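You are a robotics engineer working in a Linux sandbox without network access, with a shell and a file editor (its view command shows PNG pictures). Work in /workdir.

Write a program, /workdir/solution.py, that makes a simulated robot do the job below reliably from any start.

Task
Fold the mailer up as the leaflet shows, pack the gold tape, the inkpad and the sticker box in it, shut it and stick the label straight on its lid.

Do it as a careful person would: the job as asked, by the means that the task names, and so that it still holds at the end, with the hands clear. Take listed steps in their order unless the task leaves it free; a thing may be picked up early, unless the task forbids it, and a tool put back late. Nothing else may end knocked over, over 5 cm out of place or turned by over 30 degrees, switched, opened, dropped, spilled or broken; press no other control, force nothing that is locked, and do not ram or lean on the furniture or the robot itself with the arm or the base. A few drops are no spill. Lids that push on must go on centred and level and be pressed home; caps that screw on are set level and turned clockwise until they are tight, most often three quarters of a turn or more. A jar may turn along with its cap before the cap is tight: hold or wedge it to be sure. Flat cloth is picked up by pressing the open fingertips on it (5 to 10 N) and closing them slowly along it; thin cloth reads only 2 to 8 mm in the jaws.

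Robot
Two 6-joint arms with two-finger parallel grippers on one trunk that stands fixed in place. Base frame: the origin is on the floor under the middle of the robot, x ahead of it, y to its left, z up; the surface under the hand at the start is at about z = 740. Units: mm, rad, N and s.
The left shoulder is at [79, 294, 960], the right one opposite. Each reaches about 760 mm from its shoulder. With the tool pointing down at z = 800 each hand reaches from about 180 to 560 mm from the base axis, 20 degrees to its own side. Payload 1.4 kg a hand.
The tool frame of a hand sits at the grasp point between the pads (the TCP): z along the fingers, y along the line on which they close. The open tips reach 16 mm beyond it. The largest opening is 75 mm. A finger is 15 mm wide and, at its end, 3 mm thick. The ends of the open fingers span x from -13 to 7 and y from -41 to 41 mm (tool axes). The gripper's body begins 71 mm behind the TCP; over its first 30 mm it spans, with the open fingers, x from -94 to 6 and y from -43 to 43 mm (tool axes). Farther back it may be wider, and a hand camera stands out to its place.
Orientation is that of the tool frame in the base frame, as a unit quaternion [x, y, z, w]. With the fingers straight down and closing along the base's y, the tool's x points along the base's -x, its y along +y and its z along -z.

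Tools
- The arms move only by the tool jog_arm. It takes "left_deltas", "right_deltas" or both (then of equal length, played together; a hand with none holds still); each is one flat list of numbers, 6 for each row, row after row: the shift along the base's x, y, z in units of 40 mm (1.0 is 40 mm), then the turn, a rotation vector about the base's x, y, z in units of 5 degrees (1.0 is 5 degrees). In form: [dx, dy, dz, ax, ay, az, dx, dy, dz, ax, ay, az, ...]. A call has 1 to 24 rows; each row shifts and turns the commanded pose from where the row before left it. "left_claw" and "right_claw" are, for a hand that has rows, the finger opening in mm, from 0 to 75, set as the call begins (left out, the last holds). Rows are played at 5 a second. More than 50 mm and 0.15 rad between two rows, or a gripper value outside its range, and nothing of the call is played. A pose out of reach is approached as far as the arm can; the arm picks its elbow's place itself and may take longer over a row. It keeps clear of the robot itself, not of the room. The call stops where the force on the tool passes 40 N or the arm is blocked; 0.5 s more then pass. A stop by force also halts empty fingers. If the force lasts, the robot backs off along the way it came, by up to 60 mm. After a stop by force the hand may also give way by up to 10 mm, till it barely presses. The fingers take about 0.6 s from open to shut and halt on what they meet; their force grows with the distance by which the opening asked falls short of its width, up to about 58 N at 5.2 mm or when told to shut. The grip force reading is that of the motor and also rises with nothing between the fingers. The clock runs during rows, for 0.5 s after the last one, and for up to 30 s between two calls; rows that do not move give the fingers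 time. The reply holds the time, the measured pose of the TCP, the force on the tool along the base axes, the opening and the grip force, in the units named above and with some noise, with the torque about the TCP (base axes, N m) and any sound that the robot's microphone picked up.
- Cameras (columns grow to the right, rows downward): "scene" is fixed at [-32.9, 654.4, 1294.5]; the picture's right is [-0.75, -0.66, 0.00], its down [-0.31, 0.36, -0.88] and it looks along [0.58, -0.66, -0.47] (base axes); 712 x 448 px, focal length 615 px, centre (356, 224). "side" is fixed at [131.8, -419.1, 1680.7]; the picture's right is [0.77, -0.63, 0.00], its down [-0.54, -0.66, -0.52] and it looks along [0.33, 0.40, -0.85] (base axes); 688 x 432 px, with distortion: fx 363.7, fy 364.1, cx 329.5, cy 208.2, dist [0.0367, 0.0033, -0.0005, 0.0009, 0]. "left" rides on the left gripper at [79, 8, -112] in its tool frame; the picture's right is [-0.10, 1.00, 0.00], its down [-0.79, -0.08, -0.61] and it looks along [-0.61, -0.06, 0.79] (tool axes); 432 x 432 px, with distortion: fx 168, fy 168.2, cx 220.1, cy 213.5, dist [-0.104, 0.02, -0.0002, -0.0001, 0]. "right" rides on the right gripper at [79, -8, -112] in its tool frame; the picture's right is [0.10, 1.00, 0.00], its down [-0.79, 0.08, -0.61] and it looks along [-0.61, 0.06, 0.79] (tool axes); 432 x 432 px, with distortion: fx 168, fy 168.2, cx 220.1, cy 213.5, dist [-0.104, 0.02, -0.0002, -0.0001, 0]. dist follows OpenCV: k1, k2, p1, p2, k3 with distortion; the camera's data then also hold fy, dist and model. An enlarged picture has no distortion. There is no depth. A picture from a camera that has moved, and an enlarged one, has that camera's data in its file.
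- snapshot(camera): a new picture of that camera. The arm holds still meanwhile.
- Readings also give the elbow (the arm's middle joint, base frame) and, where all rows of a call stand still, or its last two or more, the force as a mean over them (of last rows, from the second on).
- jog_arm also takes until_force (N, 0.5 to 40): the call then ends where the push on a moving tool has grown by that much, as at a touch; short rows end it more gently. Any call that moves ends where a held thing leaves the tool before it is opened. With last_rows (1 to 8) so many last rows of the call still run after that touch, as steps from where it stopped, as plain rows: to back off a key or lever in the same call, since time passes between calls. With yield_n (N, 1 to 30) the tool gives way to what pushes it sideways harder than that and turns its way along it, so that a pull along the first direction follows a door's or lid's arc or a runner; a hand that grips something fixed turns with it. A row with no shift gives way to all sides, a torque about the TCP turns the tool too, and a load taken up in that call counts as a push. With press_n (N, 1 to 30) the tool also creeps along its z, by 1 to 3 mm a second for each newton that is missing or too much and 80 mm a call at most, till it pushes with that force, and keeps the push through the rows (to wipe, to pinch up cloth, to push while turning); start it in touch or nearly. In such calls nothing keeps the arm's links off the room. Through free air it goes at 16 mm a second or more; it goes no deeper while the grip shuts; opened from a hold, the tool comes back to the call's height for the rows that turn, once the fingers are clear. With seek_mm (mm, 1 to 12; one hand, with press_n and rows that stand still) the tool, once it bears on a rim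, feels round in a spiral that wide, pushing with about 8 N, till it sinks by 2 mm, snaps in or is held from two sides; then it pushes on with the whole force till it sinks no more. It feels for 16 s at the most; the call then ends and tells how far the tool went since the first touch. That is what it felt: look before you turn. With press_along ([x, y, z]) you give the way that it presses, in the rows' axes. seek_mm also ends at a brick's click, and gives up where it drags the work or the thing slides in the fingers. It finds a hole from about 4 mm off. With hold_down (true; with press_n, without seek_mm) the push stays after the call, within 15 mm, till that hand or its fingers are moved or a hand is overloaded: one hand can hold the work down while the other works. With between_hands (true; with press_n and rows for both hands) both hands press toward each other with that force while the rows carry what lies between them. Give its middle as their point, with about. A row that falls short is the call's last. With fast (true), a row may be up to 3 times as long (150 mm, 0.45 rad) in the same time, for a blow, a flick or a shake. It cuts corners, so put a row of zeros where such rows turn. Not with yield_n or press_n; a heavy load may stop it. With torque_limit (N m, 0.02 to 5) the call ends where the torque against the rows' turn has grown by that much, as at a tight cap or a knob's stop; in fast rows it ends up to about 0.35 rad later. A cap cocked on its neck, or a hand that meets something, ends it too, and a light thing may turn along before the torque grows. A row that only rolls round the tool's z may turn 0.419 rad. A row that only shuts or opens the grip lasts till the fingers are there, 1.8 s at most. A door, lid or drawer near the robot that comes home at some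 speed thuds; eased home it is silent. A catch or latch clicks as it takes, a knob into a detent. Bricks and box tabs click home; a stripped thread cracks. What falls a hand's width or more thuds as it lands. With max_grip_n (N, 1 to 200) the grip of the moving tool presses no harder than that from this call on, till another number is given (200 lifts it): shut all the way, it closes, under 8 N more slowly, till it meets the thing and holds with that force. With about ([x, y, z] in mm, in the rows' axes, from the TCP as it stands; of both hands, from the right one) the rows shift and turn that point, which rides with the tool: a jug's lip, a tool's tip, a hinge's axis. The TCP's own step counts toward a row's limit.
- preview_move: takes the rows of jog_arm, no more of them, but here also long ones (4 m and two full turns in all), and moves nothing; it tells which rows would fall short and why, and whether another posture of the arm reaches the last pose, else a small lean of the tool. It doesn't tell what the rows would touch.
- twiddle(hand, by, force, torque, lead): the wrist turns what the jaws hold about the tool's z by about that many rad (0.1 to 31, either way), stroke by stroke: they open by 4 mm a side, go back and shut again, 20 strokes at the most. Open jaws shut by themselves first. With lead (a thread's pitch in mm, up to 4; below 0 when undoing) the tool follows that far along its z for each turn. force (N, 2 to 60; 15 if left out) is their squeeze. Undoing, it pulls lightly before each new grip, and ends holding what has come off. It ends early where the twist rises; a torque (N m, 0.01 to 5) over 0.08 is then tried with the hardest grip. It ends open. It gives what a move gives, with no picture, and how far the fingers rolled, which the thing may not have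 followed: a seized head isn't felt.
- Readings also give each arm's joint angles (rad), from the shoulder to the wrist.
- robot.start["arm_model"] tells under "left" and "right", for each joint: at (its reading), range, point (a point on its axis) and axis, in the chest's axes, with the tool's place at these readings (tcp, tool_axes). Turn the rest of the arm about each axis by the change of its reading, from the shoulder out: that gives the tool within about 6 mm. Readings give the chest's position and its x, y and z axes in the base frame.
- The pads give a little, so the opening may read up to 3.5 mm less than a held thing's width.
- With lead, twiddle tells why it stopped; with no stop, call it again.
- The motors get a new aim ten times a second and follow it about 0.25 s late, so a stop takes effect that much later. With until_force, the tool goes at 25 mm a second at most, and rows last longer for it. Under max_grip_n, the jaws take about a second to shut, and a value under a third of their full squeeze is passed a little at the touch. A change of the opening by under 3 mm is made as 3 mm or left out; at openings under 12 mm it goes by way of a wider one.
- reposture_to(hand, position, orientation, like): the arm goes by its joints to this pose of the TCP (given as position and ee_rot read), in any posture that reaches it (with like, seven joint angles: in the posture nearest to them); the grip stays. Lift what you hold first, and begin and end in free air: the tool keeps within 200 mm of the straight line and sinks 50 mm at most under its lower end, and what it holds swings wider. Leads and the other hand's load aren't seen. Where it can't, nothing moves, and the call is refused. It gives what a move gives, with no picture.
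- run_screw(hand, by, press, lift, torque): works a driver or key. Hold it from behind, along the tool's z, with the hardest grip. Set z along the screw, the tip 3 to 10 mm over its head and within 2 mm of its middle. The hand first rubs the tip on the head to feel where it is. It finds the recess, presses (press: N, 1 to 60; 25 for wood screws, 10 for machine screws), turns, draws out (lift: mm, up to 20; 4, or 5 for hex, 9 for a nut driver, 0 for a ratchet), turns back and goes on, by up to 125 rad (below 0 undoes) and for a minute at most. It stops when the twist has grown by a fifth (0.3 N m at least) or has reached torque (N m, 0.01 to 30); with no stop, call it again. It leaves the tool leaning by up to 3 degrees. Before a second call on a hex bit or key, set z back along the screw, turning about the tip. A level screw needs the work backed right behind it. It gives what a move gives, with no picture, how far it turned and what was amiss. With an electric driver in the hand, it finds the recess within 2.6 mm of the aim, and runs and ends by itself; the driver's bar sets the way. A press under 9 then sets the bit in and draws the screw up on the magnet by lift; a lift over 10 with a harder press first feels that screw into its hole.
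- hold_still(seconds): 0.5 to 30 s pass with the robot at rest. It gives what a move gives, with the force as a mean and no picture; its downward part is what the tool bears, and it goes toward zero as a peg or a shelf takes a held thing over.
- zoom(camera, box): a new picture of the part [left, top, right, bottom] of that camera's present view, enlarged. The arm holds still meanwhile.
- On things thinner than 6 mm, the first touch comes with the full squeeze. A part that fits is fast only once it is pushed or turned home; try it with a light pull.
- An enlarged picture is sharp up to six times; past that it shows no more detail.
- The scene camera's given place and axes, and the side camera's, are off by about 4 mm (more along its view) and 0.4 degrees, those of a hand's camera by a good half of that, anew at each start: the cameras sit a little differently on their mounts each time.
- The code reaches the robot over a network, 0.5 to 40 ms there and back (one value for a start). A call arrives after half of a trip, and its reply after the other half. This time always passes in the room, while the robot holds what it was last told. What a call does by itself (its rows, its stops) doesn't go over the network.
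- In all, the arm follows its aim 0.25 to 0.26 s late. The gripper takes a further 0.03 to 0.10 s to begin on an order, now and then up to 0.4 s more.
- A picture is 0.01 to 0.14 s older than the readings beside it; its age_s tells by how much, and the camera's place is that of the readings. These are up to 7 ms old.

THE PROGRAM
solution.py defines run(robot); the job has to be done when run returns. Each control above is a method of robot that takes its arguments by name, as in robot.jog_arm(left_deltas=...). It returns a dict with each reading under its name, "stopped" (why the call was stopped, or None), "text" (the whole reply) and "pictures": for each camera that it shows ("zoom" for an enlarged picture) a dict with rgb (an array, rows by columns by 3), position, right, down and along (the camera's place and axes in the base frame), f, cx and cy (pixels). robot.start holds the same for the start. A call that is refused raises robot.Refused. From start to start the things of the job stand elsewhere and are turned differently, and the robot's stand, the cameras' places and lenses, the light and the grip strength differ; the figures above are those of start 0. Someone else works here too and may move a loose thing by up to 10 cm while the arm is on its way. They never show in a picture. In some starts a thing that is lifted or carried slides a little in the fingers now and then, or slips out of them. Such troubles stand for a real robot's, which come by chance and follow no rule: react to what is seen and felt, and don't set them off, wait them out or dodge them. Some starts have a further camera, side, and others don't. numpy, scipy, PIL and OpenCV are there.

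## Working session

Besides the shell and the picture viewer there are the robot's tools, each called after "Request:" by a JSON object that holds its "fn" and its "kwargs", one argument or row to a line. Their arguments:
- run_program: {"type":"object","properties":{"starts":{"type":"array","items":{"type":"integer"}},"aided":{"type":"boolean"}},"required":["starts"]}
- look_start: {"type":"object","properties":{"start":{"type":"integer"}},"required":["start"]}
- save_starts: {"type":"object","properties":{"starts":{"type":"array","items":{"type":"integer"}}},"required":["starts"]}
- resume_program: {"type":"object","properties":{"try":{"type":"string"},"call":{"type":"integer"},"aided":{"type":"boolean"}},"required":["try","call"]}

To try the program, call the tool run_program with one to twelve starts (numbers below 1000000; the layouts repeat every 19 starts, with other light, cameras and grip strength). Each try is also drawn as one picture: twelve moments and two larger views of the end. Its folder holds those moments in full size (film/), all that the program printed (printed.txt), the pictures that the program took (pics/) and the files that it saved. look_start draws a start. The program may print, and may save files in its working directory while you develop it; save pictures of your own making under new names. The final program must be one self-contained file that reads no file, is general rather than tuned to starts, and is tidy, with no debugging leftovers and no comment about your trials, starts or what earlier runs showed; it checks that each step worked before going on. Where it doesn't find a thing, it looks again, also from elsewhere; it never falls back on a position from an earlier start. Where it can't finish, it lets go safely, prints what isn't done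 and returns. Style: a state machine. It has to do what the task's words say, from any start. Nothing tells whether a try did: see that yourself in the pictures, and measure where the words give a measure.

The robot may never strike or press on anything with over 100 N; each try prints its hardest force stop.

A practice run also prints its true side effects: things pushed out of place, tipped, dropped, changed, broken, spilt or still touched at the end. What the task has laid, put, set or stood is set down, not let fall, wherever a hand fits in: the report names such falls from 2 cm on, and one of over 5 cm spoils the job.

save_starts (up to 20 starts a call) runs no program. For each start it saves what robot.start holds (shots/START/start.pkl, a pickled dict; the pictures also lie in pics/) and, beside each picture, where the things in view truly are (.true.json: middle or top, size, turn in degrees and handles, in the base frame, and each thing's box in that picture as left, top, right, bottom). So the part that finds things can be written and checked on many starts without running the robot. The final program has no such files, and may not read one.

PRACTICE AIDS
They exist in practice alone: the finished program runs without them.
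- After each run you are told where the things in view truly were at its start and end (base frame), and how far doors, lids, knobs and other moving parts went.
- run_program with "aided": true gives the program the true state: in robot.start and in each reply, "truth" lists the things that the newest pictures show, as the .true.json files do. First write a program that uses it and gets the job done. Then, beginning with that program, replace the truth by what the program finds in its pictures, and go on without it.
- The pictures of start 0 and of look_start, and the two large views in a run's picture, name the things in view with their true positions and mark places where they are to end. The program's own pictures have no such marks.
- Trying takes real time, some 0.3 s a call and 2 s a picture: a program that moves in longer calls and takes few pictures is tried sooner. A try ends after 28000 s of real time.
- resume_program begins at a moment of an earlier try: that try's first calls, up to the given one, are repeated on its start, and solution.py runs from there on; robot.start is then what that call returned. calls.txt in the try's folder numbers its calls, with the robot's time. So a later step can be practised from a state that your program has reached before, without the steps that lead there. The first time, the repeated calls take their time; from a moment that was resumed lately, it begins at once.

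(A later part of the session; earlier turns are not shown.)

```bash
cd /workdir && cat src/f_skill.py src/g_job.py exp/common.py exp/e1.py
```

```text
# ---------------------------------------------------------------- handling the card

FLAT_ON_BOARD = ("board", "floor", "back", "lid", "left outer", "right outer")
LIMIT = 140                     # degrees to which a crease can be bent


def pointing(yaw=0, lean=(0, 0)):
    """Tool axes: straight down, turned by yaw, then leant so that the wrist goes toward x and y. In degrees."""
    return turn(vec(-lean[1], lean[0], 0) * DEG) @ turn(Z * yaw * DEG) @ DOWN


class Hands:
    """The ways in which the hands hold, lift and bend the card."""

    def __init__(self, robot):
        self.robot, self.belief = robot, Belief()
        self.rig = Rig(robot, self.belief)
        self.left, self.right = self.rig.arms
        self.mailer = Mailer(self.belief, 752.0)
        self.room = Room(self.rig, self.mailer)

    def pose(self, arm, point, yaw=0, back=0, out=0, tip=(0, 0, 0), pitch=0):
        """The hand frame that puts a spot of the fingers at a point of the mailer's frame.

        All is given as for the left hand and mirrored for the right one."""
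        flip = vec(1, arm.side, 1)
        axes = turn(pitch * DEG * Y) @ pointing(arm.side * yaw, (-back, arm.side * out))
        return self.mailer.frame @ frame(flip * point, axes) @ frame(-flip * tip)

    def spot(self, arm, name, angles, x, y, z=CARD / 2):
        """Where in the mailer's frame a spot of a panel is at some angles, as for the left hand."""
        flip = vec(1, arm.side, 1)
        return flip * carry(panel_frames(np.eye(4), {**self.mailer.angles(), **angles})[name], flip * [x, y, z])

    def toward(self, arm, way):
        return self.mailer.frame[:3, :3] @ (vec(1, arm.side, 1) * way)

    def view(self, camera, box=None):
        reply = self.robot.snapshot(camera=camera) if box is None else self.robot.zoom(camera=camera, box=[float(b) for b in box])
        return View(self.rig, camera, next(iter(reply["pictures"].values())))

    def glance(self, arm, slid=1.0):
        """Updates the mailer from a picture by a hand's camera."""
        self.belief.loosen("place", [slid, slid, slid / 2])
        view = self.view(arm.name)
        seen = self.mailer.match(view)
        self.report(view, seen)  #DEV
        return seen

    def follow(self, plan, keys, speed=50, rest=0):
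        self.rig.glide(plan.arm, [(key.frame, key.push) for key in keys], speed, keys[0].width, rest)
        if keys[0].width != 30: self.W(plan.arm)  #DEV

    def reach(self, plan):
        self.room.travel(plan.arm, plan.keys[0].frame, plan.keys[0].width)

    def let_go(self, arm):
        if arm.push.any():
            self.rig.press(arm, np.zeros(3), rows=2)
            self.rig.move(arm, shifted(arm.goal() @ frame(-12 * Z), 8 * Z))

    def hold(self, works, width, force, options):
        """Presses the card on the board with the hand that some pieces of work leave free."""
        arm = self.rig.other(works[0].arm)
        states = [key.angles for work in works for key in work.keys[::-2] if key.angles]

        def keys_for(x, y, yaw, tilt):
            t = self.pose(arm, vec(x, y, CARD + 6 * abs(np.sin(tilt * DEG))), yaw) @ frame(axes=turn(-tilt * DEG * Y))
            return [Key(shifted(t @ frame(-12 * Z), 14 * Z), width), Key(t, width, -force * Z)] + [
                Key(t, width, angles=angles) for angles in states]

        self.let_go(arm)
        plan = self.room.choose(arm, keys_for, options, FLAT_ON_BOARD, sum((work.shapes for work in works), []))
        self.reach(plan)
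        self.rig.move(arm, shifted(plan.keys[1].frame, 4 * Z), speed=80)
        self.rig.settle(arm, within=2.5, tries=2)
        self.rig.move(arm, shifted(plan.keys[1].frame, -1.5 * Z), speed=20)
        self.rig.press(arm, -force * Z)
        self.W(arm)  #DEV

    def plan_flick(self, arm, hinge, edge, outward, upto, lift, lean=17, squeeze=5):
        """Raises a cut edge off the board with the pad of one finger, turning it round a crease."""
        outward, width = vec(*outward, 0), 30
        pivot = vec(*edge, 0) + outward * (outward @ (PANELS[hinge].pivot * [1, arm.side, 1] - vec(*edge, 0)))
        radius = np.linalg.norm(vec(*edge, 0) - pivot)

        def keys_for(lean, tilt):
            back, out = (lean * outward + tilt * cross(outward, Z))[:2] * [-1, 1]

            def key(beyond, height, angle=0, push=np.zeros(3)):
                spoke = outward * np.cos(angle * DEG) + Z * np.sin(angle * DEG)
                t = self.pose(arm, pivot + (radius + beyond) * spoke + height * Z, -90 * abs(outward[0]), back, out)
                t = t @ frame(-np.sign(t[:3, 1] @ self.toward(arm, outward)) * width / 2 * Y)
                return Key(shifted(t, 6 * abs(t[2, 0]) * Z), width, self.toward(arm, push), {hinge: angle})

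            keys = [key(4.5, 7), key(3.5, -1.5), key(-2, -1.5, 0, -2 * Z - 1.5 * outward),
                    key(-2, -1.5, 0, -4 * Z - squeeze * outward)]
            for a in np.r_[vec(3, 8, 13) / radius / DEG, np.linspace(20 / radius / DEG, upto, 4)]:
                spoke, tangent = (outward * np.cos(b * DEG) + Z * np.sin(b * DEG) for b in (a, a + 90))
                keys.append(key(-2, 0, a, min(0.06 * radius * a * DEG, lift) * tangent - squeeze * (1 - a / 170) * spoke))
            return keys + [key(12 + radius * (1 / np.cos(upto * DEG) - 1) / 2, 0, upto)._replace(angles=None)]

        touch = ("board", "front", arm.name + " inner")
        return self.room.choose(arm, keys_for, around((lean, 3, 1, 1), (0, 4, 1, 1)), touch)

    def flick(self, *what):
        """A first small lift leaves the edge a little off the board, so that the pad then gets a sure hold."""
        for attempt in range(5):
            plan = self.plan_flick(*what, lean=17 if attempt % 2 else 11)
            arm, keys = plan.arm, plan.keys
            self.reach(plan)
            self.rig.settle(arm, within=1.2, tries=3)
            self.follow(plan, keys[1:2], 20)
            self.follow(plan, keys[2:4] + keys[3:4], 15)
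            for key in keys[4:-1] if attempt else keys[4:6]:
                self.follow(plan, [key], 40 if attempt else 15, 1)
                if gap(arm.hand(), arm.goal())[0] > 9:
                    break
            else:
                if attempt:
                    self.S("flicked", arm)  #DEV
                    return self.follow(plan, keys[-1:], 100, 1)
            self.rig.move(arm, shifted(arm.goal(), 3 * Z - 2 * keys[3].push * [1, 1, 0]), push=np.zeros(3))
        raise Trouble("the card's edge slips off the finger")

    def against(self, t, width, name, angles):
        """Shifts a hand frame till its fingers just touch the outer face of a panel."""
        panel = panel_frames(self.mailer.frame, {**self.mailer.angles(), **angles})[name]
        normal, points, shifts = panel[:3, 2], self.room.card(angles)[name], []
        for k, (part, planes, corners) in enumerate(Arm.solids(t, width)):
            if k in FINGERTIPS and (width < 10 or part[:3, 1] @ normal < 0):
                planes = planes @ inverse(part)
                rate = planes[:, :3] @ normal + 1e-9
                reach = (points @ planes[:, :3].T + planes[:, 3]) / rate
                leave = np.where(rate < 0, reach, np.inf).min(1)
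                enter = np.where(rate > 0, reach, -np.inf).max(1)
                shifts += list(enter[enter < leave])
                shifts += list(-carry(inverse(panel) @ part, corners[corners[:, 2] == 0])[:, 2])
        return shifted(t, min(shifts) * normal)

    def plan_bend(self, arm, hinge, name, spot, moment, stances, width=0, start=None, touch=()):
        """A sweep of the fingers that bends a crease to its limit, pushing at a spot of a panel's outer face."""
        start = self.mailer.angle(hinge) if start is None else start
        spot = vec(spot[0], arm.side * spot[1], 0)
        lever = np.linalg.norm(cross(PANELS[hinge].axis, spot - PANELS[hinge].pivot))

        def keys_for(*option):
            keys = []
            for angle in np.linspace(start, LIMIT, int((LIMIT - start) / 18) + 2):
                panel = panel_frames(self.mailer.frame, {**self.mailer.angles(), hinge: angle})[name]
                stance = [np.interp(angle, np.linspace(0, LIMIT, len(row)), row) for row in zip(*stances)]
                t = frame(carry(panel, spot), self.pose(arm, spot, *vec(*stance) + option)[:3, :3])
                inward = unit(cross(panel[:3, :3] @ PANELS[hinge].axis, panel[:3, 2]))
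                push = (panel[:3, 2] + 0.25 * inward) * moment / lever * min(1, (angle - start) / (9 + 0.55 * start))
                keys.append(Key(self.against(t, width, name, {hinge: angle}), width, push, {hinge: angle}))
                if angle == start:
                    keys.insert(0, Key(shifted(keys[0].frame, -7 * panel[:3, 2]), width, angles={hinge: angle}))
            return keys

        return self.room.choose(arm, keys_for, around((0, 12, 2, 2), (0, 5, 2, 2), (0, 6, 2, 2)), (name, *touch), enough=4)

    def bend(self, plan, hinge, seconds=8):
        """Sweeps a panel over, holds it there for the crease to take a set, and eases it back."""
        arm, keys = plan.arm, plan.keys
        self.follow(plan, keys[1:], 70, 2)
        self.rig.press(arm, 1.3 * keys[-1].push + 1.5 * unit(keys[-1].push), rest=2)
        self.W(arm); self.S("bent", arm)  #DEV
        self.robot.hold_still(seconds=seconds)
        back = [key._replace(push=key.push * np.clip((key.angles[hinge] - 85) / 60, 0, 1))
                for key in keys[::-1] if key.angles[hinge] > 52]
        self.follow(plan, back, 90)
        self.mailer.expect(hinge, 82, 5)


# ---------------------------------------------------------------- the job

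class Job(Hands):
    """The steps of the job."""

    def front_key(self, arm, y, out, angle, tilt=0, push=(0, 0, 0), width=CARD):
        """The hand astride the front wall, with the wall and the floor at some angles."""
        angles = {"front": angle, "floor": tilt}
        t = self.pose(arm, self.spot(arm, "front", angles, -83, y), -90, 0, out, pitch=angle + tilt - 90)
        return Key(t, width, self.toward(arm, push), angles)

    def plan_hoist(self, arm, tilt):
        """Takes the front wall's raised edge and lifts the floor upright by it."""
        def keys_for(y, out, angle):
            aside = max(0, 51 * np.sin((angle - tilt) * DEG) - 31) * arm.side
            t = self.front_key(arm, y, out, angle - tilt, tilt).frame
            keys = [Key(t @ frame([0, -aside, 10 - back]), 75, angles={"floor": tilt}) for back in (40, 0)]
            for share in np.linspace(0, 1, 7):
                up = 3 + share * 79
                push = 4 * (share > 0) * vec(np.sin(up * DEG), 0, np.cos(up * DEG))
                keys.append(self.front_key(arm, y, out, angle + share * (95 - angle) - up, up, push, 0))
            return keys

        return self.room.choose(arm, keys_for, around((45, 12, 1, 2), (25, 6, 2, 2), (62, 5, 1, 3)), ("front",))

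    def raise_front(self, arm):
        flick = arm, "floor", (-102.3, 50), (-1, 0), 45, 1.6
        works = [self.plan_flick(*flick), self.plan_hoist(arm, 12)]
        self.hold(works, 70, 20, around((103, 4, 1, 2), (15, 15, 2, 3), (-90, 10, 2, 2), (31, 6, 2, 2)))
        self.reach(works[0])
        self.glance(arm)
        self.flick(*flick)
        self.mailer.expect("floor", 13, 6)
        self.glance(arm)
        self.mark('tilted')  #DEV

    def raise_front2(self, arm):
        plan = self.plan_hoist(arm, self.mailer.angle("floor"))
        self.reach(plan)
        self.follow(plan, plan.keys[1:2], 60)
        self.follow(plan, plan.keys[2:3], 15, 2)
        self.follow(plan, plan.keys[3:], 70, 1)
        self.S('hoisted')  #DEV
        self.robot.hold_still(seconds=5)
        self.follow(plan, [key._replace(push=0 * Z) for key in plan.keys[-2:4:-1]], 90)
        other = self.rig.other(arm)
        self.let_go(other)
        self.room.travel(other, self.pose(other, vec(0, 250, 170), -60, 0, 10))
        self.S('free')  #DEV
        keys = [self.front_key(arm, 45, 25, a, t, (-1 * (t <= 0), 0, -3 * (t <= 0)), 0) for a, t in ((45, 34), (66, 14), (85, 0), (100, -1), (112, -1))]
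        self.follow(plan, keys, 70, 1)
        self.mailer.expect("floor", 0, 1)
        self.mailer.expect("back", 48, 8)
        self.mailer.expect("front", 106, 4)
        self.belief.loosen("lid", 3)
        self.glance(arm, 8)
        self.mark('gripped')  #DEV

    def release_front(self, arm, angle):
        """Eases the front wall back to where it rests and lets it go."""
        self.rig.move(arm, self.front_key(arm, 45, 25, angle).frame, speed=60, push=np.zeros(3))
        self.rig.grip(arm, 40)
        self.rig.move(arm, arm.goal() @ frame(-55 * Z))
        self.mailer.expect("front", angle - 5, 8)

    def plan_back(self, arm):
        """Sweeps the lid upright by its wing, grips that and cranks the back wall over."""
        start = self.mailer.angle("back")

        def keys_for(out, x):
            def key(angle, width, push=(0, 0, 0), away=0):
                cock = max(0, 92 - angle)
                point = self.spot(arm, "back", {"back": angle}, x, 100)
                t = self.pose(arm, point, -90, 0, out, pitch=90 - angle - cock)
                aside = (196 - x) * np.sin(cock * DEG) - width / 2 + away if width else 0
                return Key(t @ frame(arm.side * aside * Y), width, self.toward(arm, push), {"back": min(angle, LIMIT)})

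            keys = [key(start, 75, away=10)] + [key(a, 75) for a in np.linspace(start, 92, 4)] + [key(92, 0)]
            keys.insert(0, keys[0]._replace(frame=shifted(keys[0].frame, self.toward(arm, (0, 45, 15)))))
            return keys + [key(a, 0, (-1, 0, -4)) for a in (105, 120, 132, 143)]

        return self.room.choose(arm, keys_for, around((35, 5, 2, 4), (152, 10, 0, 2)), ("lid", "flap", arm.name + " wing"))

    def set_front(self, arm):
        def plan_push():
            return self.plan_bend(arm, "front", "front", (-83, 30), 230, [(-45, 15, 33)])

        plan = plan_push()
        self.reach(plan)
        self.hold([plan], 26, 22, around((24, 4, 1, 1), (15, 12, 2, 3), (-90, 15, 1, 3), (37, 6, 2, 1)))
        self.glance(arm)
        plan = plan_push()
        self.reach(plan)
        self.bend(plan, "front")
        self.rig.move(arm, arm.goal() @ frame(-40 * Z))
        self.glance(arm, 3)
        self.mark('front')  #DEV

    def set_back(self, arm):
        plan, other = self.plan_back(arm), self.rig.other(arm)
        self.reach(plan)
        self.hold([Plan(arm, plan.keys[:7], plan.shapes[:7], 0)], 30, 20,
                  around((-5, 5, 1, 1), (35, 12, 2, 3), (-90, 15, 1, 1), (31, 6, 2, 1)))
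        self.follow(plan, plan.keys[1:6], 70, 1)
        self.S('swept', arm)  #DEV
        self.follow(plan, plan.keys[6:7], 45, 2)
        self.let_go(other)
        self.mailer.expect("back", 92, 4)
        self.room.travel(other, self.pose(other, vec(0, 250, 170), -60, 0, 10))
        self.follow(plan, plan.keys[7:], 70, 1)
        self.S('cranked')  #DEV
        self.robot.hold_still(seconds=8)
        self.follow(plan, [key._replace(push=0.5 * key.push) for key in plan.keys[-2:6:-1]], 50)
        self.rig.grip(arm, 75, 6)
        self.rig.move(arm, arm.goal() @ frame(-70 * Z))
        self.mailer.expect("back", 82, 8)
        self.belief.loosen("lid", 5)
        self.glance(arm, 8)
        self.mark('back')  #DEV

    def grip_front(self, arm, works):
        """Holds the mailer by its front wall with the hand that some pieces of work leave free."""
        angle = self.mailer.angle("front")

        def keys_for(y, out):
            key = self.front_key(arm, y, out, angle, width=36)
            return [key._replace(frame=key.frame @ frame(-45 * Z)), key, key._replace(width=0),
                    self.front_key(arm, y, out, 84, 0, (0, 0, -5), 0), self.front_key(arm, y, out, 91, 0, (0, 0, -5), 0),
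                    self.front_key(arm, y, out, 76, 11, (0, 0, 1), 0)]

        plan = self.room.choose(arm, keys_for, around((42, 8, 2, 2), (25, 5, 3, 2)), ("front",),
                                sum((work.shapes for work in works), []))
        self.reach(plan)
        self.follow(plan, plan.keys[1:2], 60)
        self.follow(plan, plan.keys[2:3], 60, 3)
        self.follow(plan, plan.keys[3:4], 15, 1)
        self.mailer.expect("front", 84, 3)
        return plan

    def plan_ear(self, arm, which):
        name = "%s %s ear" % (arm.name, which)
        if which == "front":
            return self.plan_bend(arm, name, name, (-76, 119), 55, [(-20, 22, 18)])
        return self.plan_bend(arm, name, name, (74, 122), 55, [(6, 13, 34), (-4, 37, 36), (-58, 43, 17)])

    def fold_ear(self, arm, which):
        plan = self.plan_ear(arm, which)
        self.reach(plan)
        self.bend(plan, "%s %s ear" % (arm.name, which))
        self.rig.move(arm, arm.goal() @ frame(-45 * Z))

    def plan_roll(self, arm):
        """Sweeps a side strip up and over the ears, then pushes it down with the open fingers and pinches it home."""
        outer, top, inner = (arm.name + " " + part for part in ("outer", "top", "inner"))

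        def keys_for(x, back):
            def key(y, z, width, out=0, push=(0, 0, 0), angles=(0, 0, 0), lean=back):
                return Key(self.pose(arm, vec(x, y, z), 0, 0, out) @ frame(axes=turn(-lean * DEG * Y)), width,
                           self.toward(arm, push), dict(zip((outer, top, inner), angles)))

            keys = [key(214, 16, 0, 44, lean=5), key(208, 4, 0, 44, lean=5), key(188, 4, 0, 44, angles=(6, 0, 0), lean=5)]
            for share, a, b in ((0, 15, 0), (0.1, 30, 0), (0.3, 50, 0), (0.55, 70, 0), (0.8, 90, 0), (1, 91, 25)):
                angles = {outer: a, top: b, inner: 0}
                _, y, z = self.spot(arm, inner, angles, x, 176, 0)
                push = 1.3 * vec(0, -np.sin((a + b) * DEG), np.cos((a + b) * DEG))
                step = key(y, z, 0, 44 - 34 * share, push, (a, b, 0), 5 + min(1, 1.3 * share) * (back - 5))
                keys.append(step._replace(frame=self.against(step.frame, 0, inner, angles)))
            return keys + [key(84, 76, 48, 5, (0, -1, -1), (88, 45, 15)), key(81, 60, 48, 0, (0, -0.5, -1.5), (88, 65, 25)),
                           key(80, 40, 48, 0, (0, 0, -1.5), (88, 75, 50)), key(75, 38, 48, 0, (0, -1, -1), (88, 75, 50)),
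                           key(78, 24, 28, 0, (0, -1.5, -1), (90, 85, 70)), key(85, 15, 14, 0, (0, -1, 0), (90, 90, 85)),
                           key(87.6, 15, 5, 0, (0, 0, 0), (90, 90, 90))]

        return self.room.choose(arm, keys_for, around((-12, 6, 2, 2), (26, 4, 2, 3)), ("board", outer, top, inner, arm.name + " front ear", arm.name + " back ear"))

    def roll(self, arm, holder):
        plan = self.plan_roll(arm)
        keys = plan.keys
        self.reach(plan)
        self.follow(holder, holder.keys[5:], 30, 1)
        self.follow(plan, keys[1:3], 30)
        self.S('under', arm)  #DEV
        self.follow(holder, [holder.keys[3]._replace(push=0 * Z)], 30)
        self.rig.press(holder.arm, -5 * Z)
        self.belief.loosen(arm.name + " outer", 5)
        self.glance(holder.arm, 4)
        keys = self.plan_roll(arm).keys
        self.follow(plan, keys[3:9], 60, 1)
        self.S('up', arm)  #DEV
        self.follow(holder, holder.keys[4:5], 15)
        self.follow(plan, keys[9:11], 30, 1)
        self.S('over', arm)  #DEV
        self.follow(plan, keys[11:13], 30, 1)
        self.S('down', arm)  #DEV
        for key in keys[13:]:
            self.follow(plan, [key], 40, 2)
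            self.S('pinch', arm)  #DEV
        self.rig.grip(arm, 30)
        self.rig.move(arm, arm.goal() @ frame(-60 * Z))
        self.S('rolled', arm)  #DEV


class Lab(Job if 'Job' in globals() else Hands):
    def truth(s):
        T, A = truth_of(s.robot.truth); m = T.get('mailer')
        return A, m and vec(*m['centre'], wrapped(m['yaw'] + 90, 360), m['tilt'])
    def S(s, tag, arm=None, sync=False, p=(0, 0, 40), rad=200):
        if arm and not isinstance(arm, str): s.view(arm.name)
        else:
            cam = arm or 'side'; v = s.fixed[cam]; P = carry(s.mailer.frame, p); u = v.project(P); h = v.focal[0] * rad / np.linalg.norm(P - v.eye)
            s.view(cam, np.r_[np.maximum(u - [h, h * .63], 0), np.minimum(u + [h, h * .63], v.size)])
        A, m = s.truth()
        log('#%d' % s.robot.n, tag, ' '.join(f'{SHORT[n]}={a:.0f}' for n, a in A.items() if abs(a) > 2), m)
        if sync:
            for n, a in A.items(): s.mailer.expect(n, a, .5)
            if m is not None: s.belief.reset('place', m[[0, 1, 3]], .5)
        return A
    def report(s, view, seen):
        A, m = s.truth()
        log('#%d' % s.robot.n, 'saw', view.camera, seen, ' '.join(f'{SHORT[n]}={a:.0f}' + (f'({s.mailer.angle(n):.0f})' if abs(s.mailer.angle(n) - a) > 2.5 else '') for n, a in A.items() if abs(a) > 2 or abs(s.mailer.angle(n) - a) > 2.5), 'err', None if m is None else s.belief['place'] - m[[0, 1, 3]])
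        rgb = view.rgb; view.rgb = rgb.astype('u1'); dump((view, s.mailer, s.robot.truth, getattr(s, 'prior', None)), f'v{s.robot.n}.pkl'); view.rgb = rgb
    def W(s, a):
        M = inverse(s.mailer.frame)
        log('    ', a.name[0], (M @ a.hand())[:3, 3], 'miss', M[:3, :3] @ (a.hand()[:3, 3] - a.goal()[:3, 3]), 'F', a.force.round(), 'w', a.width)
    def mark(s, name):
        dump((s, s.robot.n), f'ck_{name}.pkl'); print('CHECKPOINT', name, s.robot.n, 't', s.robot.t)
    def setup(s):
        rig = s.rig
        s.fixed = {c: View(rig, c, s.robot.start['pictures'][c]) for c in ('scene', 'side') if c in s.robot.start['pictures']}
        for v in s.fixed.values(): v.rgb = None
        T, _ = truth_of(s.robot.truth); _, m = s.truth()
        s.belief.reset('place', m[[0, 1, 3]], .3)
        fr = lambda t: frame(t['centre'], turn(Z * (t['yaw'] + 90) * DEG))
        b = fr(T['blue project board']) if 'blue project board' in T else s.mailer.frame @ frame([73, 0, -6])
        s.room.blocks.update(board=Block(b, (370, 800, 12), 3), table=Block(b @ frame([150, 0, -26]), (700, 1600, 40), 3), leaflet=Block(b @ frame([300, 0, 120]), (100, 800, 260), 5),
                             feeder=Block(fr(T['label']) @ frame([55, 0, -38]), (118, 120, 75), 6), label=Block(fr(T['label']), (56, 85, 2), 6))
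        for k, (x, y, z, yaw, back, out) in enumerate([(-40, 120, 90, -25, 0, 0), (20, 110, 90, -60, 0, 20), (-60, 120, 70, 10, 15, 15)]):
            rig.move_both({a: [s.pose(a, vec(x, y, z), yaw, back, out)] for a in rig.arms}, rest=3, speed=200)
            for a in rig.arms:
                rig.learn_drag(a)
                if k < 1: s.view(a.name, [95, 110, 345, 300]).find_fingers()
                s.glance(a, 0.01)
        s.mark('cal')


def run(robot):
    tap = Tap(robot)
    if RESUME:
        lab, tap.n = undump(zlib.decompress(base64.b64decode(RESUME)), tap)
        if 'floor' not in lab.belief.blocks: lab.mailer.expect('floor', 0, .05)
    else:
        lab = Lab(tap); lab.setup()
    try:
        experiment(lab, lab.rig, lab.left, lab.right)
    except Exception:
        print(traceback.format_exc().split("\n")[-2][:300], [(f.name, f.lineno) for f in traceback.extract_tb(__import__("sys").exc_info()[2])][1:])


def why(s, plan, touch=()):
    q = None
    for k in plan.keys:
        q = plan.arm.solve(k.frame, q); S = Shape(plan.arm, q, k.width)
        d = sorted((round(S.distance(p, [j for j in range(10) if j != i])), SHORT[n], i) for n, p in s.room.card(k.angles).items() for i in range(10) if not (n in touch and i in FINGERTIPS))
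        log(vec(*(k.angles or {}).values()).round(), carry(inverse(s.mailer.frame), k.frame[:3, 3]).round(), d[:3])
def experiment(s, rig, L, R):
    s.S('start', R, sync=True); s.mailer.expect('back', 70, 1)
    p = s.plan_back(L); s.reach(p); s.follow(p, p.keys[1:6], 70, 5); s.S('pushed', R)
    s.follow(p, p.keys[1::-1], 40); s.S('released', R, sync=True)
    s.roll(L, s.h); s.S('end', R); s.S('end')
```

```bash
cd /workdir && cat src/d_sight.py src/e_room.py src/dev.py; cat tools/build.py tools/dry.py tools/last.sh tools/pics.sh tools/env.py
```

```text
# ---------------------------------------------------------------- sight

class View:
    """A picture, with the camera and the arms as they stood when it was taken."""

    def __init__(self, rig, camera, picture):
        self.rig, self.belief, self.camera = rig, rig.belief, camera
        self.rgb = np.asarray(picture["rgb"]).astype(np.float32)
        self.size = vec(*self.rgb.shape[1::-1])
        self.focal = vec(picture["f"], picture.get("fy", picture["f"]))
        self.centre = vec(picture["cx"], picture["cy"]) - 0.5
        self.dist = vec(*picture["dist"]) if picture.get("dist") is not None else np.zeros(5)
        self.given = camera_frame(picture)
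        self.arm = next((arm for arm in rig.arms if arm.name == camera), None)
        self.postures = {arm: (arm.q.copy(), arm.way.copy(), arm.width) for arm in rig.arms}
        if camera + " lens" not in self.belief.blocks:
            self.belief.reset(camera + " lens", np.zeros(6), [3, 3, 6, 5, 5, 5])
        self.belief.reset("shake", np.zeros(6), [0.3, 0.3, 0.3, 1.5, 1.5, 1.5] if self.arm else 0.2)
        self.update()

    def update(self):
        """Places the camera by the present belief."""
        carrier = self.given
        if self.arm:
            q, way, _ = self.postures[self.arm]
            carrier = self.arm.linkage(q + self.arm.error(q, way))[0] @ nudge(self.belief["shake"]) @ self.arm.mount
        else:
            carrier = carrier @ nudge(self.belief["shake"])
        self.frame = carrier @ nudge(self.belief[self.camera + " lens"])
        self.eye = self.frame[:3, 3]

    def sway(self):
        """How the camera shifts and turns with each number of the belief."""
        blocks, out = self.belief.blocks, np.zeros((6, len(self.belief.mean)))
        if self.arm:
            out = self.arm.sway(*self.postures[self.arm][:2], self.eye)
        out[:, blocks[self.camera + " lens"]] = twist_columns(self.frame, self.eye)
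        out[:, blocks["shake"]] = twist_columns(self.frame @ inverse(self.arm.mount) if self.arm else self.frame, self.eye)
        return out

    def project(self, points):
        local = (np.asarray(points, float) - self.eye) @ self.frame[:3, :3]
        flat = np.clip(local[..., :2] / np.maximum(local[..., 2:], 1e-3), -8, 8)
        x, y = flat[..., 0], flat[..., 1]
        r = x * x + y * y
        k1, k2, p1, p2, k3 = self.dist
        grow = np.maximum(1 + r * (k1 + r * (k2 + r * k3)), 0.6)
        bent = np.stack([x * grow + 2 * p1 * x * y + p2 * (r + 2 * x * x),
                         y * grow + p1 * (r + 2 * y * y) + 2 * p2 * x * y], -1)
        return np.clip(self.centre + self.focal * bent, -9999, 9999)

    def rays(self, pixels):
        bent = (np.asarray(pixels, float).reshape(-1, 1, 2) - self.centre) / self.focal
        flat = cv2.undistortPoints(bent, np.eye(3), self.dist).reshape(-1, 2)
        return unit(np.c_[flat, np.ones(len(flat))]) @ self.frame[:3, :3].T

    def on_level(self, pixels, height):
        rays = self.rays(pixels)
        return self.eye + rays * ((height - self.eye[2]) / np.minimum(rays[:, 2:], -1e-3))

    def shows(self, pixels, margin=3):
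        return ((pixels >= margin) & (pixels <= self.size - 1 - margin)).all(-1)

    def sample(self, pixels, image=None):
        grid = np.asarray(pixels, np.float32)
        return cv2.remap(self.rgb if image is None else image, grid[..., 0], grid[..., 1], cv2.INTER_LINEAR,
                         borderMode=cv2.BORDER_REPLICATE)

    def hidden(self, points, margin=3.0):
        """Which points an arm hides."""
        hidden, rays = np.zeros(len(points), bool), points - self.eye
        for arm, (q, way, width) in self.postures.items():
            hand, _, joints = arm.linkage(q + arm.error(q, way))
            for k, (t, planes, _) in enumerate(arm.solids(hand, width)):
                if arm is self.arm and k in (2, 3):
                    continue
                height = planes[:, :3] @ carry(inverse(t), self.eye) + planes[:, 3] - margin
                rate = rays @ (t[:3, :3] @ planes[:, :3].T) + 1e-9
                reach = -height / rate
                enter = np.maximum(np.where(rate < 0, reach, 0).max(1), 0)
                hidden |= enter < np.minimum(np.where(rate > 0, reach, 1).min(1), 1)
            for a, b in zip(joints[:4], joints[1:5]):
                for ball in np.linspace(a, b, int(np.linalg.norm(b - a) / 35) + 2) - self.eye:
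                    share = np.clip(rays @ ball / (rays * rays).sum(1), 0, 1)
                    hidden |= np.linalg.norm(share[:, None] * rays - ball, axis=1) < 55
        return hidden

    def gradient(self, points, normals):
        """Change of each point's pixel along its normal as the point moves."""
        pixels = self.project(points)
        return np.stack([((self.project(points + 0.1 * axis) - pixels) * normals).sum(1) * 10 for axis in (X, Y, Z)], 1)

    def find_fingers(self):
        """Learns how the hand's camera sits on its mount from where it sees the open fingertips."""
        hand, steps = self.arm.hand(), np.arange(-8, 8.01, 0.1)
        slopes, misses = np.zeros((4, len(self.belief.mean))), []
        for side in (1, -1):
            tip = carry(hand, [6, side * (self.arm.width / 2 + 1.9), 0])
            up = unit(cross(self.eye - tip, hand[:3, 1]))
            across = unit(cross(self.eye - tip, up))
            patch = self.sample(self.project(tip - steps[:, None, None] * up + steps[:, None] * across))[..., 2]
            dark = patch < (np.percentile(patch[-20:], 10) + np.percentile(patch[:40], 30)) / 2
            row = np.argmax(dark.sum(1) > 14)
            if not 10 < row < 140 or not 18 < dark[row + 10].sum() < 45:
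                return False
            for way, miss in ((up, -steps[row]), (across, steps[dark[row + 5]].mean())):
                slopes[len(misses), self.belief.blocks[self.camera + " lens"]] = -way @ twist_columns(self.frame, tip)[:3]
                misses.append(miss)
        self.belief.learn(slopes, vec(*misses), 0.25)
        self.update()
        return misses


def is_pink(rgb):
    r, g, b = np.moveaxis(np.log(rgb + 8), -1, 0)
    return (r - g > 0.08) & (r + b - 2 * g > 0.1) & (r - b > -0.06) & (rgb[..., 0] > 45)


class Mailer:
    """Where the mailer is and how far each crease is bent, kept up to date from pictures."""

    def __init__(self, belief, board):
        self.belief, self.board = belief, board
        belief.reset("place", np.zeros(3), 100)
        belief.reset("level", np.zeros(3), 0.05)
        for name in HINGES:
            self.expect(name, 0, 0.05)

    def expect(self, name, angle, spread):
        self.belief.reset(name, angle, spread)

    def angle(self, name):
        return float(self.belief[name][0])

    def angles(self):
        return {name: self.angle(name) for name in HINGES}

    @property
    def frame(self):
        (x, y, spin), (z, roll, pitch) = self.belief["place"], self.belief["level"]
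        return frame([x, y, self.board + z], turn(Z * spin * DEG) @ turn(vec(roll, pitch, 0) * DEG))

    def frames(self):
        return panel_frames(self.frame, self.angles())

    def edges(self, view, frames):
        """Outline points that this view should show against something other than card."""
        owners, locals_, points, outward, tangents, banded = [], [], [], [], [], []
        for k, (name, (rim, normals, cut)) in enumerate(RIMS.items()):
            t = frames[name]
            sight = unit(carry(inverse(t), view.eye) - rim)
            along = cross(Z, normals)
            across = unit(cross(along, sight))
            across *= np.sign((across * normals).sum(1))[:, None]
            local = rim + CARD / 2 * np.where(cut[:, None], np.sign(sight[:, 2:]) * Z, across)
            keep = abs(sight[:, 2]) > 0.15
            owners.append(np.full(keep.sum(), k))
            locals_.append(local[keep])
            points.append(carry(t, local[keep]))
            outward.append(across[keep] @ t[:3, :3].T)
            tangents.append(along[keep] @ t[:3, :3].T)
            banded.append((cut * (sight * normals).sum(1) * CARD)[keep])
        owners, locals_, points, outward, tangents, banded = map(
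            np.concatenate, (owners, locals_, points, outward, tangents, banded))
        distance = np.linalg.norm(points - view.eye, axis=1)
        pixel = (distance / view.focal[0])[:, None]
        good = view.shows(view.project(points), 5) & ~view.hidden(points)
        for inset in (0, 2):
            good &= card_depth(frames, view.eye, unit(points - inset * pixel * outward - view.eye), owners) > distance - 3
        clear = np.ones(len(points), bool)
        for reach in (1.5, 4):
            clear &= np.isinf(card_depth(frames, view.eye, unit(points + reach * pixel * outward - view.eye), owners))
        good &= clear
        return owners[good], locals_[good], points[good], outward[good], tangents[good]

    def slopes(self, view, frames, owners, points, normals):
        """Change of each point's pixel along its normal with each number of the belief."""
        gradient = view.gradient(points, normals)
        slopes = -np.c_[gradient, cross(points - view.eye, gradient)] @ view.sway()
        blocks, base = self.belief.blocks, frames[None]
        moment = cross(points - base[:3, 3], gradient) * DEG
        slopes[:, blocks["place"]] = np.c_[gradient[:, :2], moment[:, 2]]
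        slopes[:, blocks["level"]] = np.c_[gradient[:, 2], moment @ base[:3, :2]]
        for k, name in enumerate(PANELS):
            mine = owners == k
            while name and mine.any():
                panel, t = PANELS[name], frames[name]
                swing = cross(t[:3, :3] @ panel.axis, points[mine] - carry(t, panel.pivot))
                slopes[mine, blocks[name].start] = (swing * gradient[mine]).sum(1) * DEG
                name = panel.parent
        return slopes

    def match(self, view):
        """Fits the model to the card's outline in a view. Gives the points found and looked for."""
        belief = self.belief
        prior, stiffness = belief.mean.copy(), np.linalg.inv(belief.cov)
        pink, cov = is_pink(view.rgb).astype(np.float32), belief.cov
        widest = None
        for shrink in (1, 0.7, 0.45, 0.25, 0.12, 0, 0):
            frames = self.frames()
            owners, locals_, points, outward, tangents = self.edges(view, frames)
            if len(points) < 8:
                belief.mean = prior
                return 0, len(points)
            pixels = view.project(points)
            normals = unit((view.project(points + tangents) - pixels)[:, ::-1] * [1, -1])
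            normals *= np.sign(((view.project(points + outward) - pixels) * normals).sum(1))[:, None]
            slopes = self.slopes(view, frames, owners, points, normals)
            doubt = np.sqrt(((slopes @ belief.cov) * slopes).sum(1))
            reach = np.clip(2.5 * doubt, 0, 36) * shrink + 3
            offsets, found = find_edges(view, pink, pixels, normals, reach)
            scale = np.maximum(0.6, (reach - 3) / 5)[found]
            a, b, step = slopes[found], offsets[found], np.zeros(len(prior))
            for _ in range(6):
                weights = 1 / (scale ** 2 + (b - a @ step) ** 2) / 3
                curvature = stiffness + a.T @ (a * weights[:, None])
                step = np.linalg.solve(curvature, a.T @ (weights * b) + stiffness @ (prior - belief.mean))
            belief.mean = belief.mean + step
            view.update()
        belief.cov = np.linalg.inv(curvature)
        belief.cov = (belief.cov + belief.cov.T) / 2
        view.marks = pixels, offsets, found
        return int((abs(b - a @ step) < 1).sum()), len(points)


def find_edges(view, pink, pixels, normals, reach):
    """For each pixel, how far along its normal the pink ends, and whether it does within reach."""
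    steps = np.arange(-reach.max() - 3, reach.max() + 3.01, 0.5)
    line = pixels[:, None] + normals[:, None] * steps[:, None]
    sums = np.cumsum(view.sample(line, pink), 1)
    drop = 2 * sums[:, 6:-6] - sums[:, :-12] - sums[:, 12:]
    steps = steps[6:-6] + 0.25
    drop[(abs(steps) > reach[:, None]) | ~view.shows(line[:, 6:-6])] = 0
    best = np.argmax(drop - 1.5 * abs(steps) / reach[:, None], 1)
    found = drop[np.arange(len(best)), best] > 4
    fine = np.arange(-2.5, 2.51, 0.25)
    colours = view.sample(pixels[:, None] + normals[:, None] * (steps[best][:, None] + fine)[..., None])
    change = unit(colours[:, -1] - colours[:, 0])
    darker = colours[:, 0, 0] - colours[:, -1, 0] > 0.25 * colours[:, 0, 0]
    change[darker] = -X
    rate = np.maximum((np.diff(colours, axis=1) * change[:, None]).sum(2), 0) ** 2
    return steps[best] + rate @ (fine[1:] - 0.125) / (rate.sum(1) + 1e-6), found


# ---------------------------------------------------------------- room to move in

def lattice(*spans):
    """All points of a grid, each axis given as (from, to, count)."""
    return np.stack(np.meshgrid(*[np.linspace(*span) for span in spans]), -1).reshape(-1, len(spans))


def skin(corners, pitch):
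    """Points all over a solid that is made of stacked rectangles."""
    points = []
    for a, b in zip(corners.reshape(-1, 4, 3), corners.reshape(-1, 4, 3)[1:]):
        for level in np.linspace(a, b, int(abs(b - a).max() / pitch) + 2):
            for i, j in ((0, 1), (1, 3), (3, 2), (2, 0)):
                points += list(np.linspace(level[i], level[j], int(abs(level[j] - level[i]).max() / pitch) + 1, False))
    return vec(*points)


def cloud_of(name):
    low, high = PANELS[name].outline.min(0), PANELS[name].outline.max(0)
    grid = lattice(*[(a, b, int((b - a) / 8) + 2) for a, b in zip(low, high)], (CARD / 2, CARD / 2, 1))
    corners = np.c_[PANELS[name].outline, np.full(len(PANELS[name].outline), CARD / 2)]
    return np.vstack([RIMS[name][0], corners, grid[PANELS[name].covers(grid)]])


SKINS = [skin(corners, pitch) for (_, corners), pitch in zip(BODY + 2 * FINGER, [22] * 4 + [7, 12, 18] * 2)]
CLOUDS = {name: cloud_of(name) for name in PANELS}
FINGERTIPS = (4, 5, 7, 8)
Key = namedtuple("Key", "frame width push angles", defaults=(np.zeros(3), None))
Plan = namedtuple("Plan", "arm keys shapes merit")


@lru_cache(64)
def card_cloud(base, angles):
    frames = panel_frames(np.frombuffer(base).reshape(4, 4), dict(angles))
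    return {name: carry(frames[name], CLOUDS[name]) for name in PANELS}


def around(*spans):
    """Options and their costs, cheapest first. Each span is (liked value, step, steps down, steps up)."""
    counts = lattice(*[(-down, up, down + up + 1) for _, _, down, up in spans])
    costs = 0.35 * (abs(counts) ** 1.4).sum(1)
    liked, steps = vec(*spans).T[:2]
    return [(costs[k], liked + steps * counts[k]) for k in np.argsort(costs, kind="stable")]


class Shape:
    """The space that an arm takes up in one posture."""

    def __init__(self, arm, q, width):
        self.hand, axes, joints = arm.linkage(q + arm.error(q, 0))
        self.solids = arm.solids(self.hand, width)
        self.skin = np.vstack([carry(t, points) for (t, _, _), points in zip(self.solids, SKINS)])
        self.stem = self.skin[carry(inverse(self.hand), self.skin)[:, 2] < -20]
        wrist = carry(self.hand, [-44, 0, -182])
        elbow = joints[2] + 45 * cross(unit(joints[3] - joints[2]), axes[2])
        self.balls = np.vstack([np.linspace(elbow, joints[3], 7), wrist + np.outer([0, 35, 70], arm.side * axes[4])])

    def distance(self, points, skip=()):
        """About how far the nearest of some points is from the arm; below zero inside it."""
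        least = np.linalg.norm(points[::4, None] - self.balls, axis=2).min() - 42
        local = carry(inverse(self.hand), points)
        points = points[(abs(local - [10, 0, -105]) < [150, 110, 155]).all(1)]
        for k, (t, planes, _) in enumerate(self.solids):
            if k not in skip and len(points):
                planes = planes @ inverse(t)
                least = min(least, (planes[:, :3] @ points.T + planes[:, 3:]).max(0).min())
        return min(least, 45)

    def apart(self, other):
        links = np.linalg.norm(self.balls[:, None] - other.balls, axis=2).min() - 84
        return min(self.distance(other.skin), other.distance(self.skin), links) - 12


class Block:
    """A box that the arms keep away from."""

    def __init__(self, place, size, margin):
        self.frame, self.half, self.margin = place, vec(*size) / 2, margin

    def distances(self, points):
        beyond = abs(carry(inverse(self.frame), points)) - self.half
        return np.linalg.norm(np.maximum(beyond, 0), axis=-1) + np.minimum(beyond.max(-1), 0)


class Room:
    """Tells how much room a posture leaves, and finds clear ways."""

    def __init__(self, rig, mailer):
        self.rig, self.mailer, self.random = rig, mailer, np.random.default_rng(0)
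        self.blocks = {"trunk": Block(frame([-60, 0, 435]), (400, 1000, 870), 10)}
        for arm in rig.arms:
            self.blocks[arm.name + " shoulder"] = Block(frame(arm.points[0]), (90, 90, 120), 10)

    def card(self, angles=None):
        """Points all over each panel, with some creases at other angles than now."""
        angles = {**self.mailer.angles(), **(angles or {})}
        return card_cloud(self.mailer.frame.tobytes(), tuple(angles.items()))

    def gaps(self, shape, card, touch=(), others=()):
        """The room to spare toward each thing. The fingers may meet the things named in touch."""
        gaps = {}
        for name, block in self.blocks.items():
            points = shape.stem if name in touch else shape.skin
            gaps[name] = min(block.distances(points).min(), block.distances(shape.balls[2:]).min() - 40) - block.margin
        spared = [points for name, points in card.items() if name not in touch]
        touched = [points for name, points in card.items() if name in touch]
        if spared:
            gaps["card"] = shape.distance(np.vstack(spared))
        if touched:
            gaps["work"] = shape.distance(np.vstack(touched), FINGERTIPS)
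        if others:
            gaps["other arm"] = min(map(shape.apart, others))
        return gaps

    def other(self, arm):
        other = self.rig.other(arm)
        return [Shape(other, other.aim, other.claw)] + [Shape(other, other.sent, other.claw)] * int(other.push.any())

    def spare(self, arm, keys, touch=(), others=(), floor=-np.inf):
        """The least room along some key poses, and the arm's shapes there. Gives up below a floor."""
        q, least, shapes = None, np.inf, []
        number = -1  #DEV
        for key in keys:
            number += 1  #DEV
            q = arm.solve(key.frame, q)
            if q is None:
                self.tight = "reach", number  #DEV
                return -np.inf, []
            shapes.append(Shape(arm, q, key.width))
            pushed = q + arm.strain(q, key.push)
            gaps = self.gaps(shapes[-1], self.card(key.angles), touch, others)
            gaps["joints"] = 100 * (min(arm.room(q), arm.room(pushed) + 0.06) - 0.1)
            if np.linalg.norm(key.push) > 2:
                shapes.append(Shape(arm, pushed, key.width))
                gaps["aim"] = min(map(shapes[-1].apart, others), default=np.inf)
            if min(gaps.values()) < least: self.tight = min(gaps, key=gaps.get), number  #DEV
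            least = min(least, *gaps.values())
            if least <= floor:
                break
        return least, shapes

    def choose(self, arm, keys_for, options, touch=(), others=(), enough=8):
        """Of options in the order of their cost, the one that best combines low cost with room."""
        best, choice = -16, None
        for cost, option in options:
            if enough - cost <= best:
                break
            keys = keys_for(*option)
            room, shapes = self.spare(arm, keys, touch, others, best + cost)
            if min(room, enough) - cost > best and room > -6:
                best, choice = min(room, enough) - cost, Plan(arm, keys, shapes, room - cost)
                said = option, room, self.tight  #DEV
        if choice is None:
            r = [(round(self.spare(arm, keys_for(*o), touch, others)[0], 0), self.tight, o.tolist()) for _, o in options[:150]]; log("no plan", r[0], max(r))  #DEV
            raise Trouble("the %s hand has no room for this" % arm.name)
        log("plan", arm.name[0], said[0], "room %.0f" % said[1], *said[2])  #DEV
        return choice

    def way(self, arm, q, width, extra=0):
        """Postures along a clear way from the arm's last aim to another one."""
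        card, other = self.card(), self.other(arm)

        def room_at(posture):
            return min(self.gaps(Shape(arm, posture, width), card, (), other).values())

        def line(a, b):
            hands = [arm.chain(a + (b - a) * share)[0] for share in (0, 0.5, 1)]
            distance, angle = np.add(gap(*hands[:2]), gap(*hands[1:]))
            return list(np.linspace(a, b, int(distance / 16 + angle / 0.16) + 2)[1:])

        need = min(room_at(arm.aim) - 1, room_at(q) - 1, 8 + extra)
        ends = arm.goal(), arm.linkage(q + arm.error(q, 0))[0]
        for attempt in range(120):
            stops, reach = [], min(25 * attempt, 200)
            scatter = self.random.uniform(-1, 1, 3) * np.clip(8 * (attempt - 4), 0, 120)
            for end, seed in zip(ends, (arm.aim, q)) if attempt else ():
                spin = self.random.uniform(-1, 1, 3) * np.clip(0.02 * (attempt - 20), 0, 0.4)
                stops.append(arm.solve(shifted(end @ frame(-reach / 2 * Z, turn(spin)), reach / 2 * Z + scatter), seed))
            if any(stop is None or room_at(stop) < need for stop in stops):
                continue
            stops = [arm.aim, *stops, q]
            if all(room_at(posture) >= need for a, b in zip(stops, stops[1:]) for posture in line(a, b)):
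                return stops
        raise Trouble("the %s hand has no clear way" % arm.name)

    def travel(self, arm, target, claw=None, speed=220, extra=0):
        """Brings the fingertips through free air to a frame."""
        q = arm.solve(target)
        if q is None:
            raise Trouble("the %s hand cannot reach %s" % (arm.name, target[:3, 3].round()))
        stops, rows = self.way(arm, q, max(arm.width, claw or 0), extra), [arm.aim]
        for a, b in zip(stops, stops[1:]):
            distance, angle = gap(arm.chain(a)[0], arm.chain(b)[0])
            rows += list(np.linspace(a, b, int(max(5 * distance, 1600 * angle, 1200 * abs(b - a).max()) / speed) + 2)[1:])
        rows[-1:-1] = [q + share * (rows[-2] - q) for share in (0.4, 0.12)]
        self.rig.play({arm: rows}, None if claw is None else {arm: claw}, 1, {arm: np.zeros(3)})
        self.rig.learn_drag(arm)


# ================================================================ DEV ONLY
import pickle, base64, zlib, time, traceback, json
np.set_printoptions(precision=1, suppress=True, linewidth=220)
TN = {"front": "front wall", "back": "back wall", "lid": "lid", "flap": "tuck flap"}
for _s in ("left ", "right "):
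    TN.update({_s + "front ear": _s + "front ear", _s + "back ear": _s + "back ear", _s + "wing": _s + "lid wing",
               _s + "outer": _s + "outer wall", _s + "top": _s + "wall top", _s + "inner": _s + "inner wall"})
SHORT = {n: (''.join(w[0] for w in n.split()).upper() if ' ' in n else n) for n in HINGES}


class Tap:
    """Counts calls, keeps the last truth, prints unusual replies."""
    def __init__(self, robot, n=0):
        self._r, self.n, self.start, self.Refused = robot, n, robot.start, robot.Refused
        self.truth = robot.start.get('truth') or []
        self.t = 0
    def __getattr__(self, name):
        if name.startswith('__'): raise AttributeError(name)
        def call(**kw):
            r = getattr(self._r, name)(**kw)
            self.n += 1
            if r.get('truth'): self.truth = r['truth']
            self.t = r.get('time', self.t)
            if name not in ('zoom', 'snapshot', 'preview_move'):
                self.last = r
                for line in r['text'].split('\n'):
                    if not line.startswith(('time', 'left_', 'right_', 'chest', 'left joints allow', 'right joints allow')):
                        print('   !', self.n, line[:300])
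            return r
        return call


def truth_of(tr):
    T = {t['name']: t for t in tr}
    return T, {n: T['mailer ' + TN[n]]['now'] for n in TN if 'mailer ' + TN[n] in T}


def overlay(view, mailer, name, scale=2):
    im = cv2.resize(view.rgb.astype('u1')[:, :, ::-1], None, fx=scale, fy=scale, interpolation=cv2.INTER_CUBIC)
    if hasattr(view, 'marks'):
        for p, o, f in zip(*view.marks):
            cv2.circle(im, tuple(np.round((p + .5) * scale - .5).astype(int).tolist()), 1, (0, 255, 0) if f and abs(o) < 1 else (0, 0, 255), -1)
    cv2.imwrite(name, im)


class _P(pickle.Pickler):
    def persistent_id(self, o):
        if isinstance(o, Tap): return 'tap'
        if isinstance(o, type) and globals().get(o.__name__) is o and o.__module__ == Tap.__module__: return 'cls:' + o.__name__


def dump(obj, name):
    with open(name, 'wb') as f: _P(f).dump(obj)


def undump(data, tap):
    import io
    u = pickle.Unpickler(io.BytesIO(data)); u.persistent_load = lambda p: tap if p == 'tap' else globals()[p[4:]]
    return u.load()


def log(*a):
    print(*[np.array2string(x, precision=1, separator=',').replace(' ', '').replace('.,', ',').replace('.]', ']') if isinstance(x, np.ndarray) else x for x in a])
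DRY = False
#!/usr/bin/env python3
"""build.py exp/file.py [checkpoint.pkl]  -> solution.py for an experiment"""
import sys,glob,base64,zlib
src=''.join(open(f).read() for f in sorted(glob.glob('/workdir/src/[a-z]_*.py')))+open('/workdir/src/dev.py').read()+open('/workdir/exp/common.py').read()+'\n\n'+open('/workdir/exp/prim.py').read()+'\n\n'+open(sys.argv[1]).read()
res=base64.b64encode(zlib.compress(open(sys.argv[2],'rb').read())).decode() if len(sys.argv)>2 else ''
open('/workdir/solution.py','w').write(src+f'\nRESUME = {res!r}\n')
compile(src,'solution.py','exec')
#!/usr/bin/env python3
"""kinematic dry run of solution.py: dry.py LAYOUT [x y]  (uses the checkpoint built in, if any)"""
import sys,pickle,glob,json,os,time,numpy as np
G={'__name__':'sol'};exec(compile(open('/workdir/solution.py').read(),'solution.py','exec'),G)
s=int(sys.argv[1])%19;st=pickle.load(open(f'/workdir/shots/{s}/start.pkl','rb'))
T={}
for f in glob.glob(f'/workdir/shots/{s}/pics/*.true.json'):
    d=json.load(open(f))
    for t in (d if isinstance(d,list) else d['things']): T[t['name']]=t
if len(sys.argv)>2: T['mailer']['centre'][:2]=map(float,sys.argv[2:4]);T['mailer']['yaw']=-90
st['truth']=[t for n,t in T.items() if not n.startswith('mailer ')]
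class Fake:
    start=st;Refused=RuntimeError
    def snapshot(s,camera,box=None): return {'pictures':{camera:st['pictures'][camera]}}
    zoom=snapshot
    def hold_still(s,seconds): tm[0]+=seconds; return {"text":"time"}
tm=[0]
def send(self,orders,claws=None,**o):
    tm[0]+=max(map(len,orders.values()))*.2+.5
    for a,r in orders.items():
        S=G['Shape'];o=self.other(a);O=[S(o,o.sent,o.claw),S(o,o.aim,o.claw)]
        d=np.array([[min(x.distance(y.skin),y.distance(x.skin)) for y in O] for x in [S(a,q,a.claw) for q in r[::2]]])
        if d.min()<int(os.environ.get('NEAR',14)): print('    near other',a.name,d.min(0).round(),'row',d.min(1).argmin()*2,'of',len(r))
        a.sent=r[-1];a.q=a.aim.copy();a.force=np.zeros(3)
        if claws and a in claws:a.claw=claws[a];a.width=max(a.claw,2)
G['Rig'].send=send;G['Mailer'].match=lambda *a,**k:(99,100);G['dump']=lambda *a:0
for n in('report','W','S','mark'): setattr(G['Lab'],n,lambda *a,**k:{})
G['View'].find_fingers=lambda s:True;G['DRY']=True
os.chdir('/tmp');t0=time.time()
G['run'](Fake());print('dry done',round(tm[0]),'s; cpu',round(time.time()-t0))
#!/bin/bash
# print the newest run's output
D=$(ls -d /workdir/runs/*/ | sort | tail -1); echo $D; grep -v '^[ .-]*$' $D/printed.txt | cut -c1-${1:-230}
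#!/bin/bash
# pics.sh cols width [first] [count]: montage of the newest run's program pictures -> /tmp/m.png
D=${RUN:-$(ls -d /workdir/runs/*/ | sort | tail -1)}
/workdir/tools/mont.py /tmp/m.png $1 $2 $(ls $D/pics/*.png | grep -v /000_ | grep -E "${PAT:-.}" | tail -n +${3:-1} | head -${4:-100})
import glob,sys
_src=''.join(open(f).read() for f in sorted(glob.glob('/workdir/src/[a-z]_*.py')))+open('/workdir/src/dev.py').read()+open('/workdir/exp/common.py').read()
open('/tmp/envsrc.py','w').write(_src)
exec(compile(_src,'/tmp/envsrc.py','exec'),globals())
def load(f): return undump(open(f,'rb').read(),None)
def lastrun(): return sorted(glob.glob('/workdir/runs/*/'))[-1]
def tile(ims,cols,out='/tmp/m.png'):
    H=max(i.shape[0] for i in ims);W=max(i.shape[1] for i in ims);M=np.zeros((H*((len(ims)+cols-1)//cols),W*cols,3),'u1')
    for k,i in enumerate(ims):M[k//cols*H:k//cols*H+i.shape[0],k%cols*W:k%cols*W+i.shape[1]]=i
    cv2.imwrite(out,M)
```

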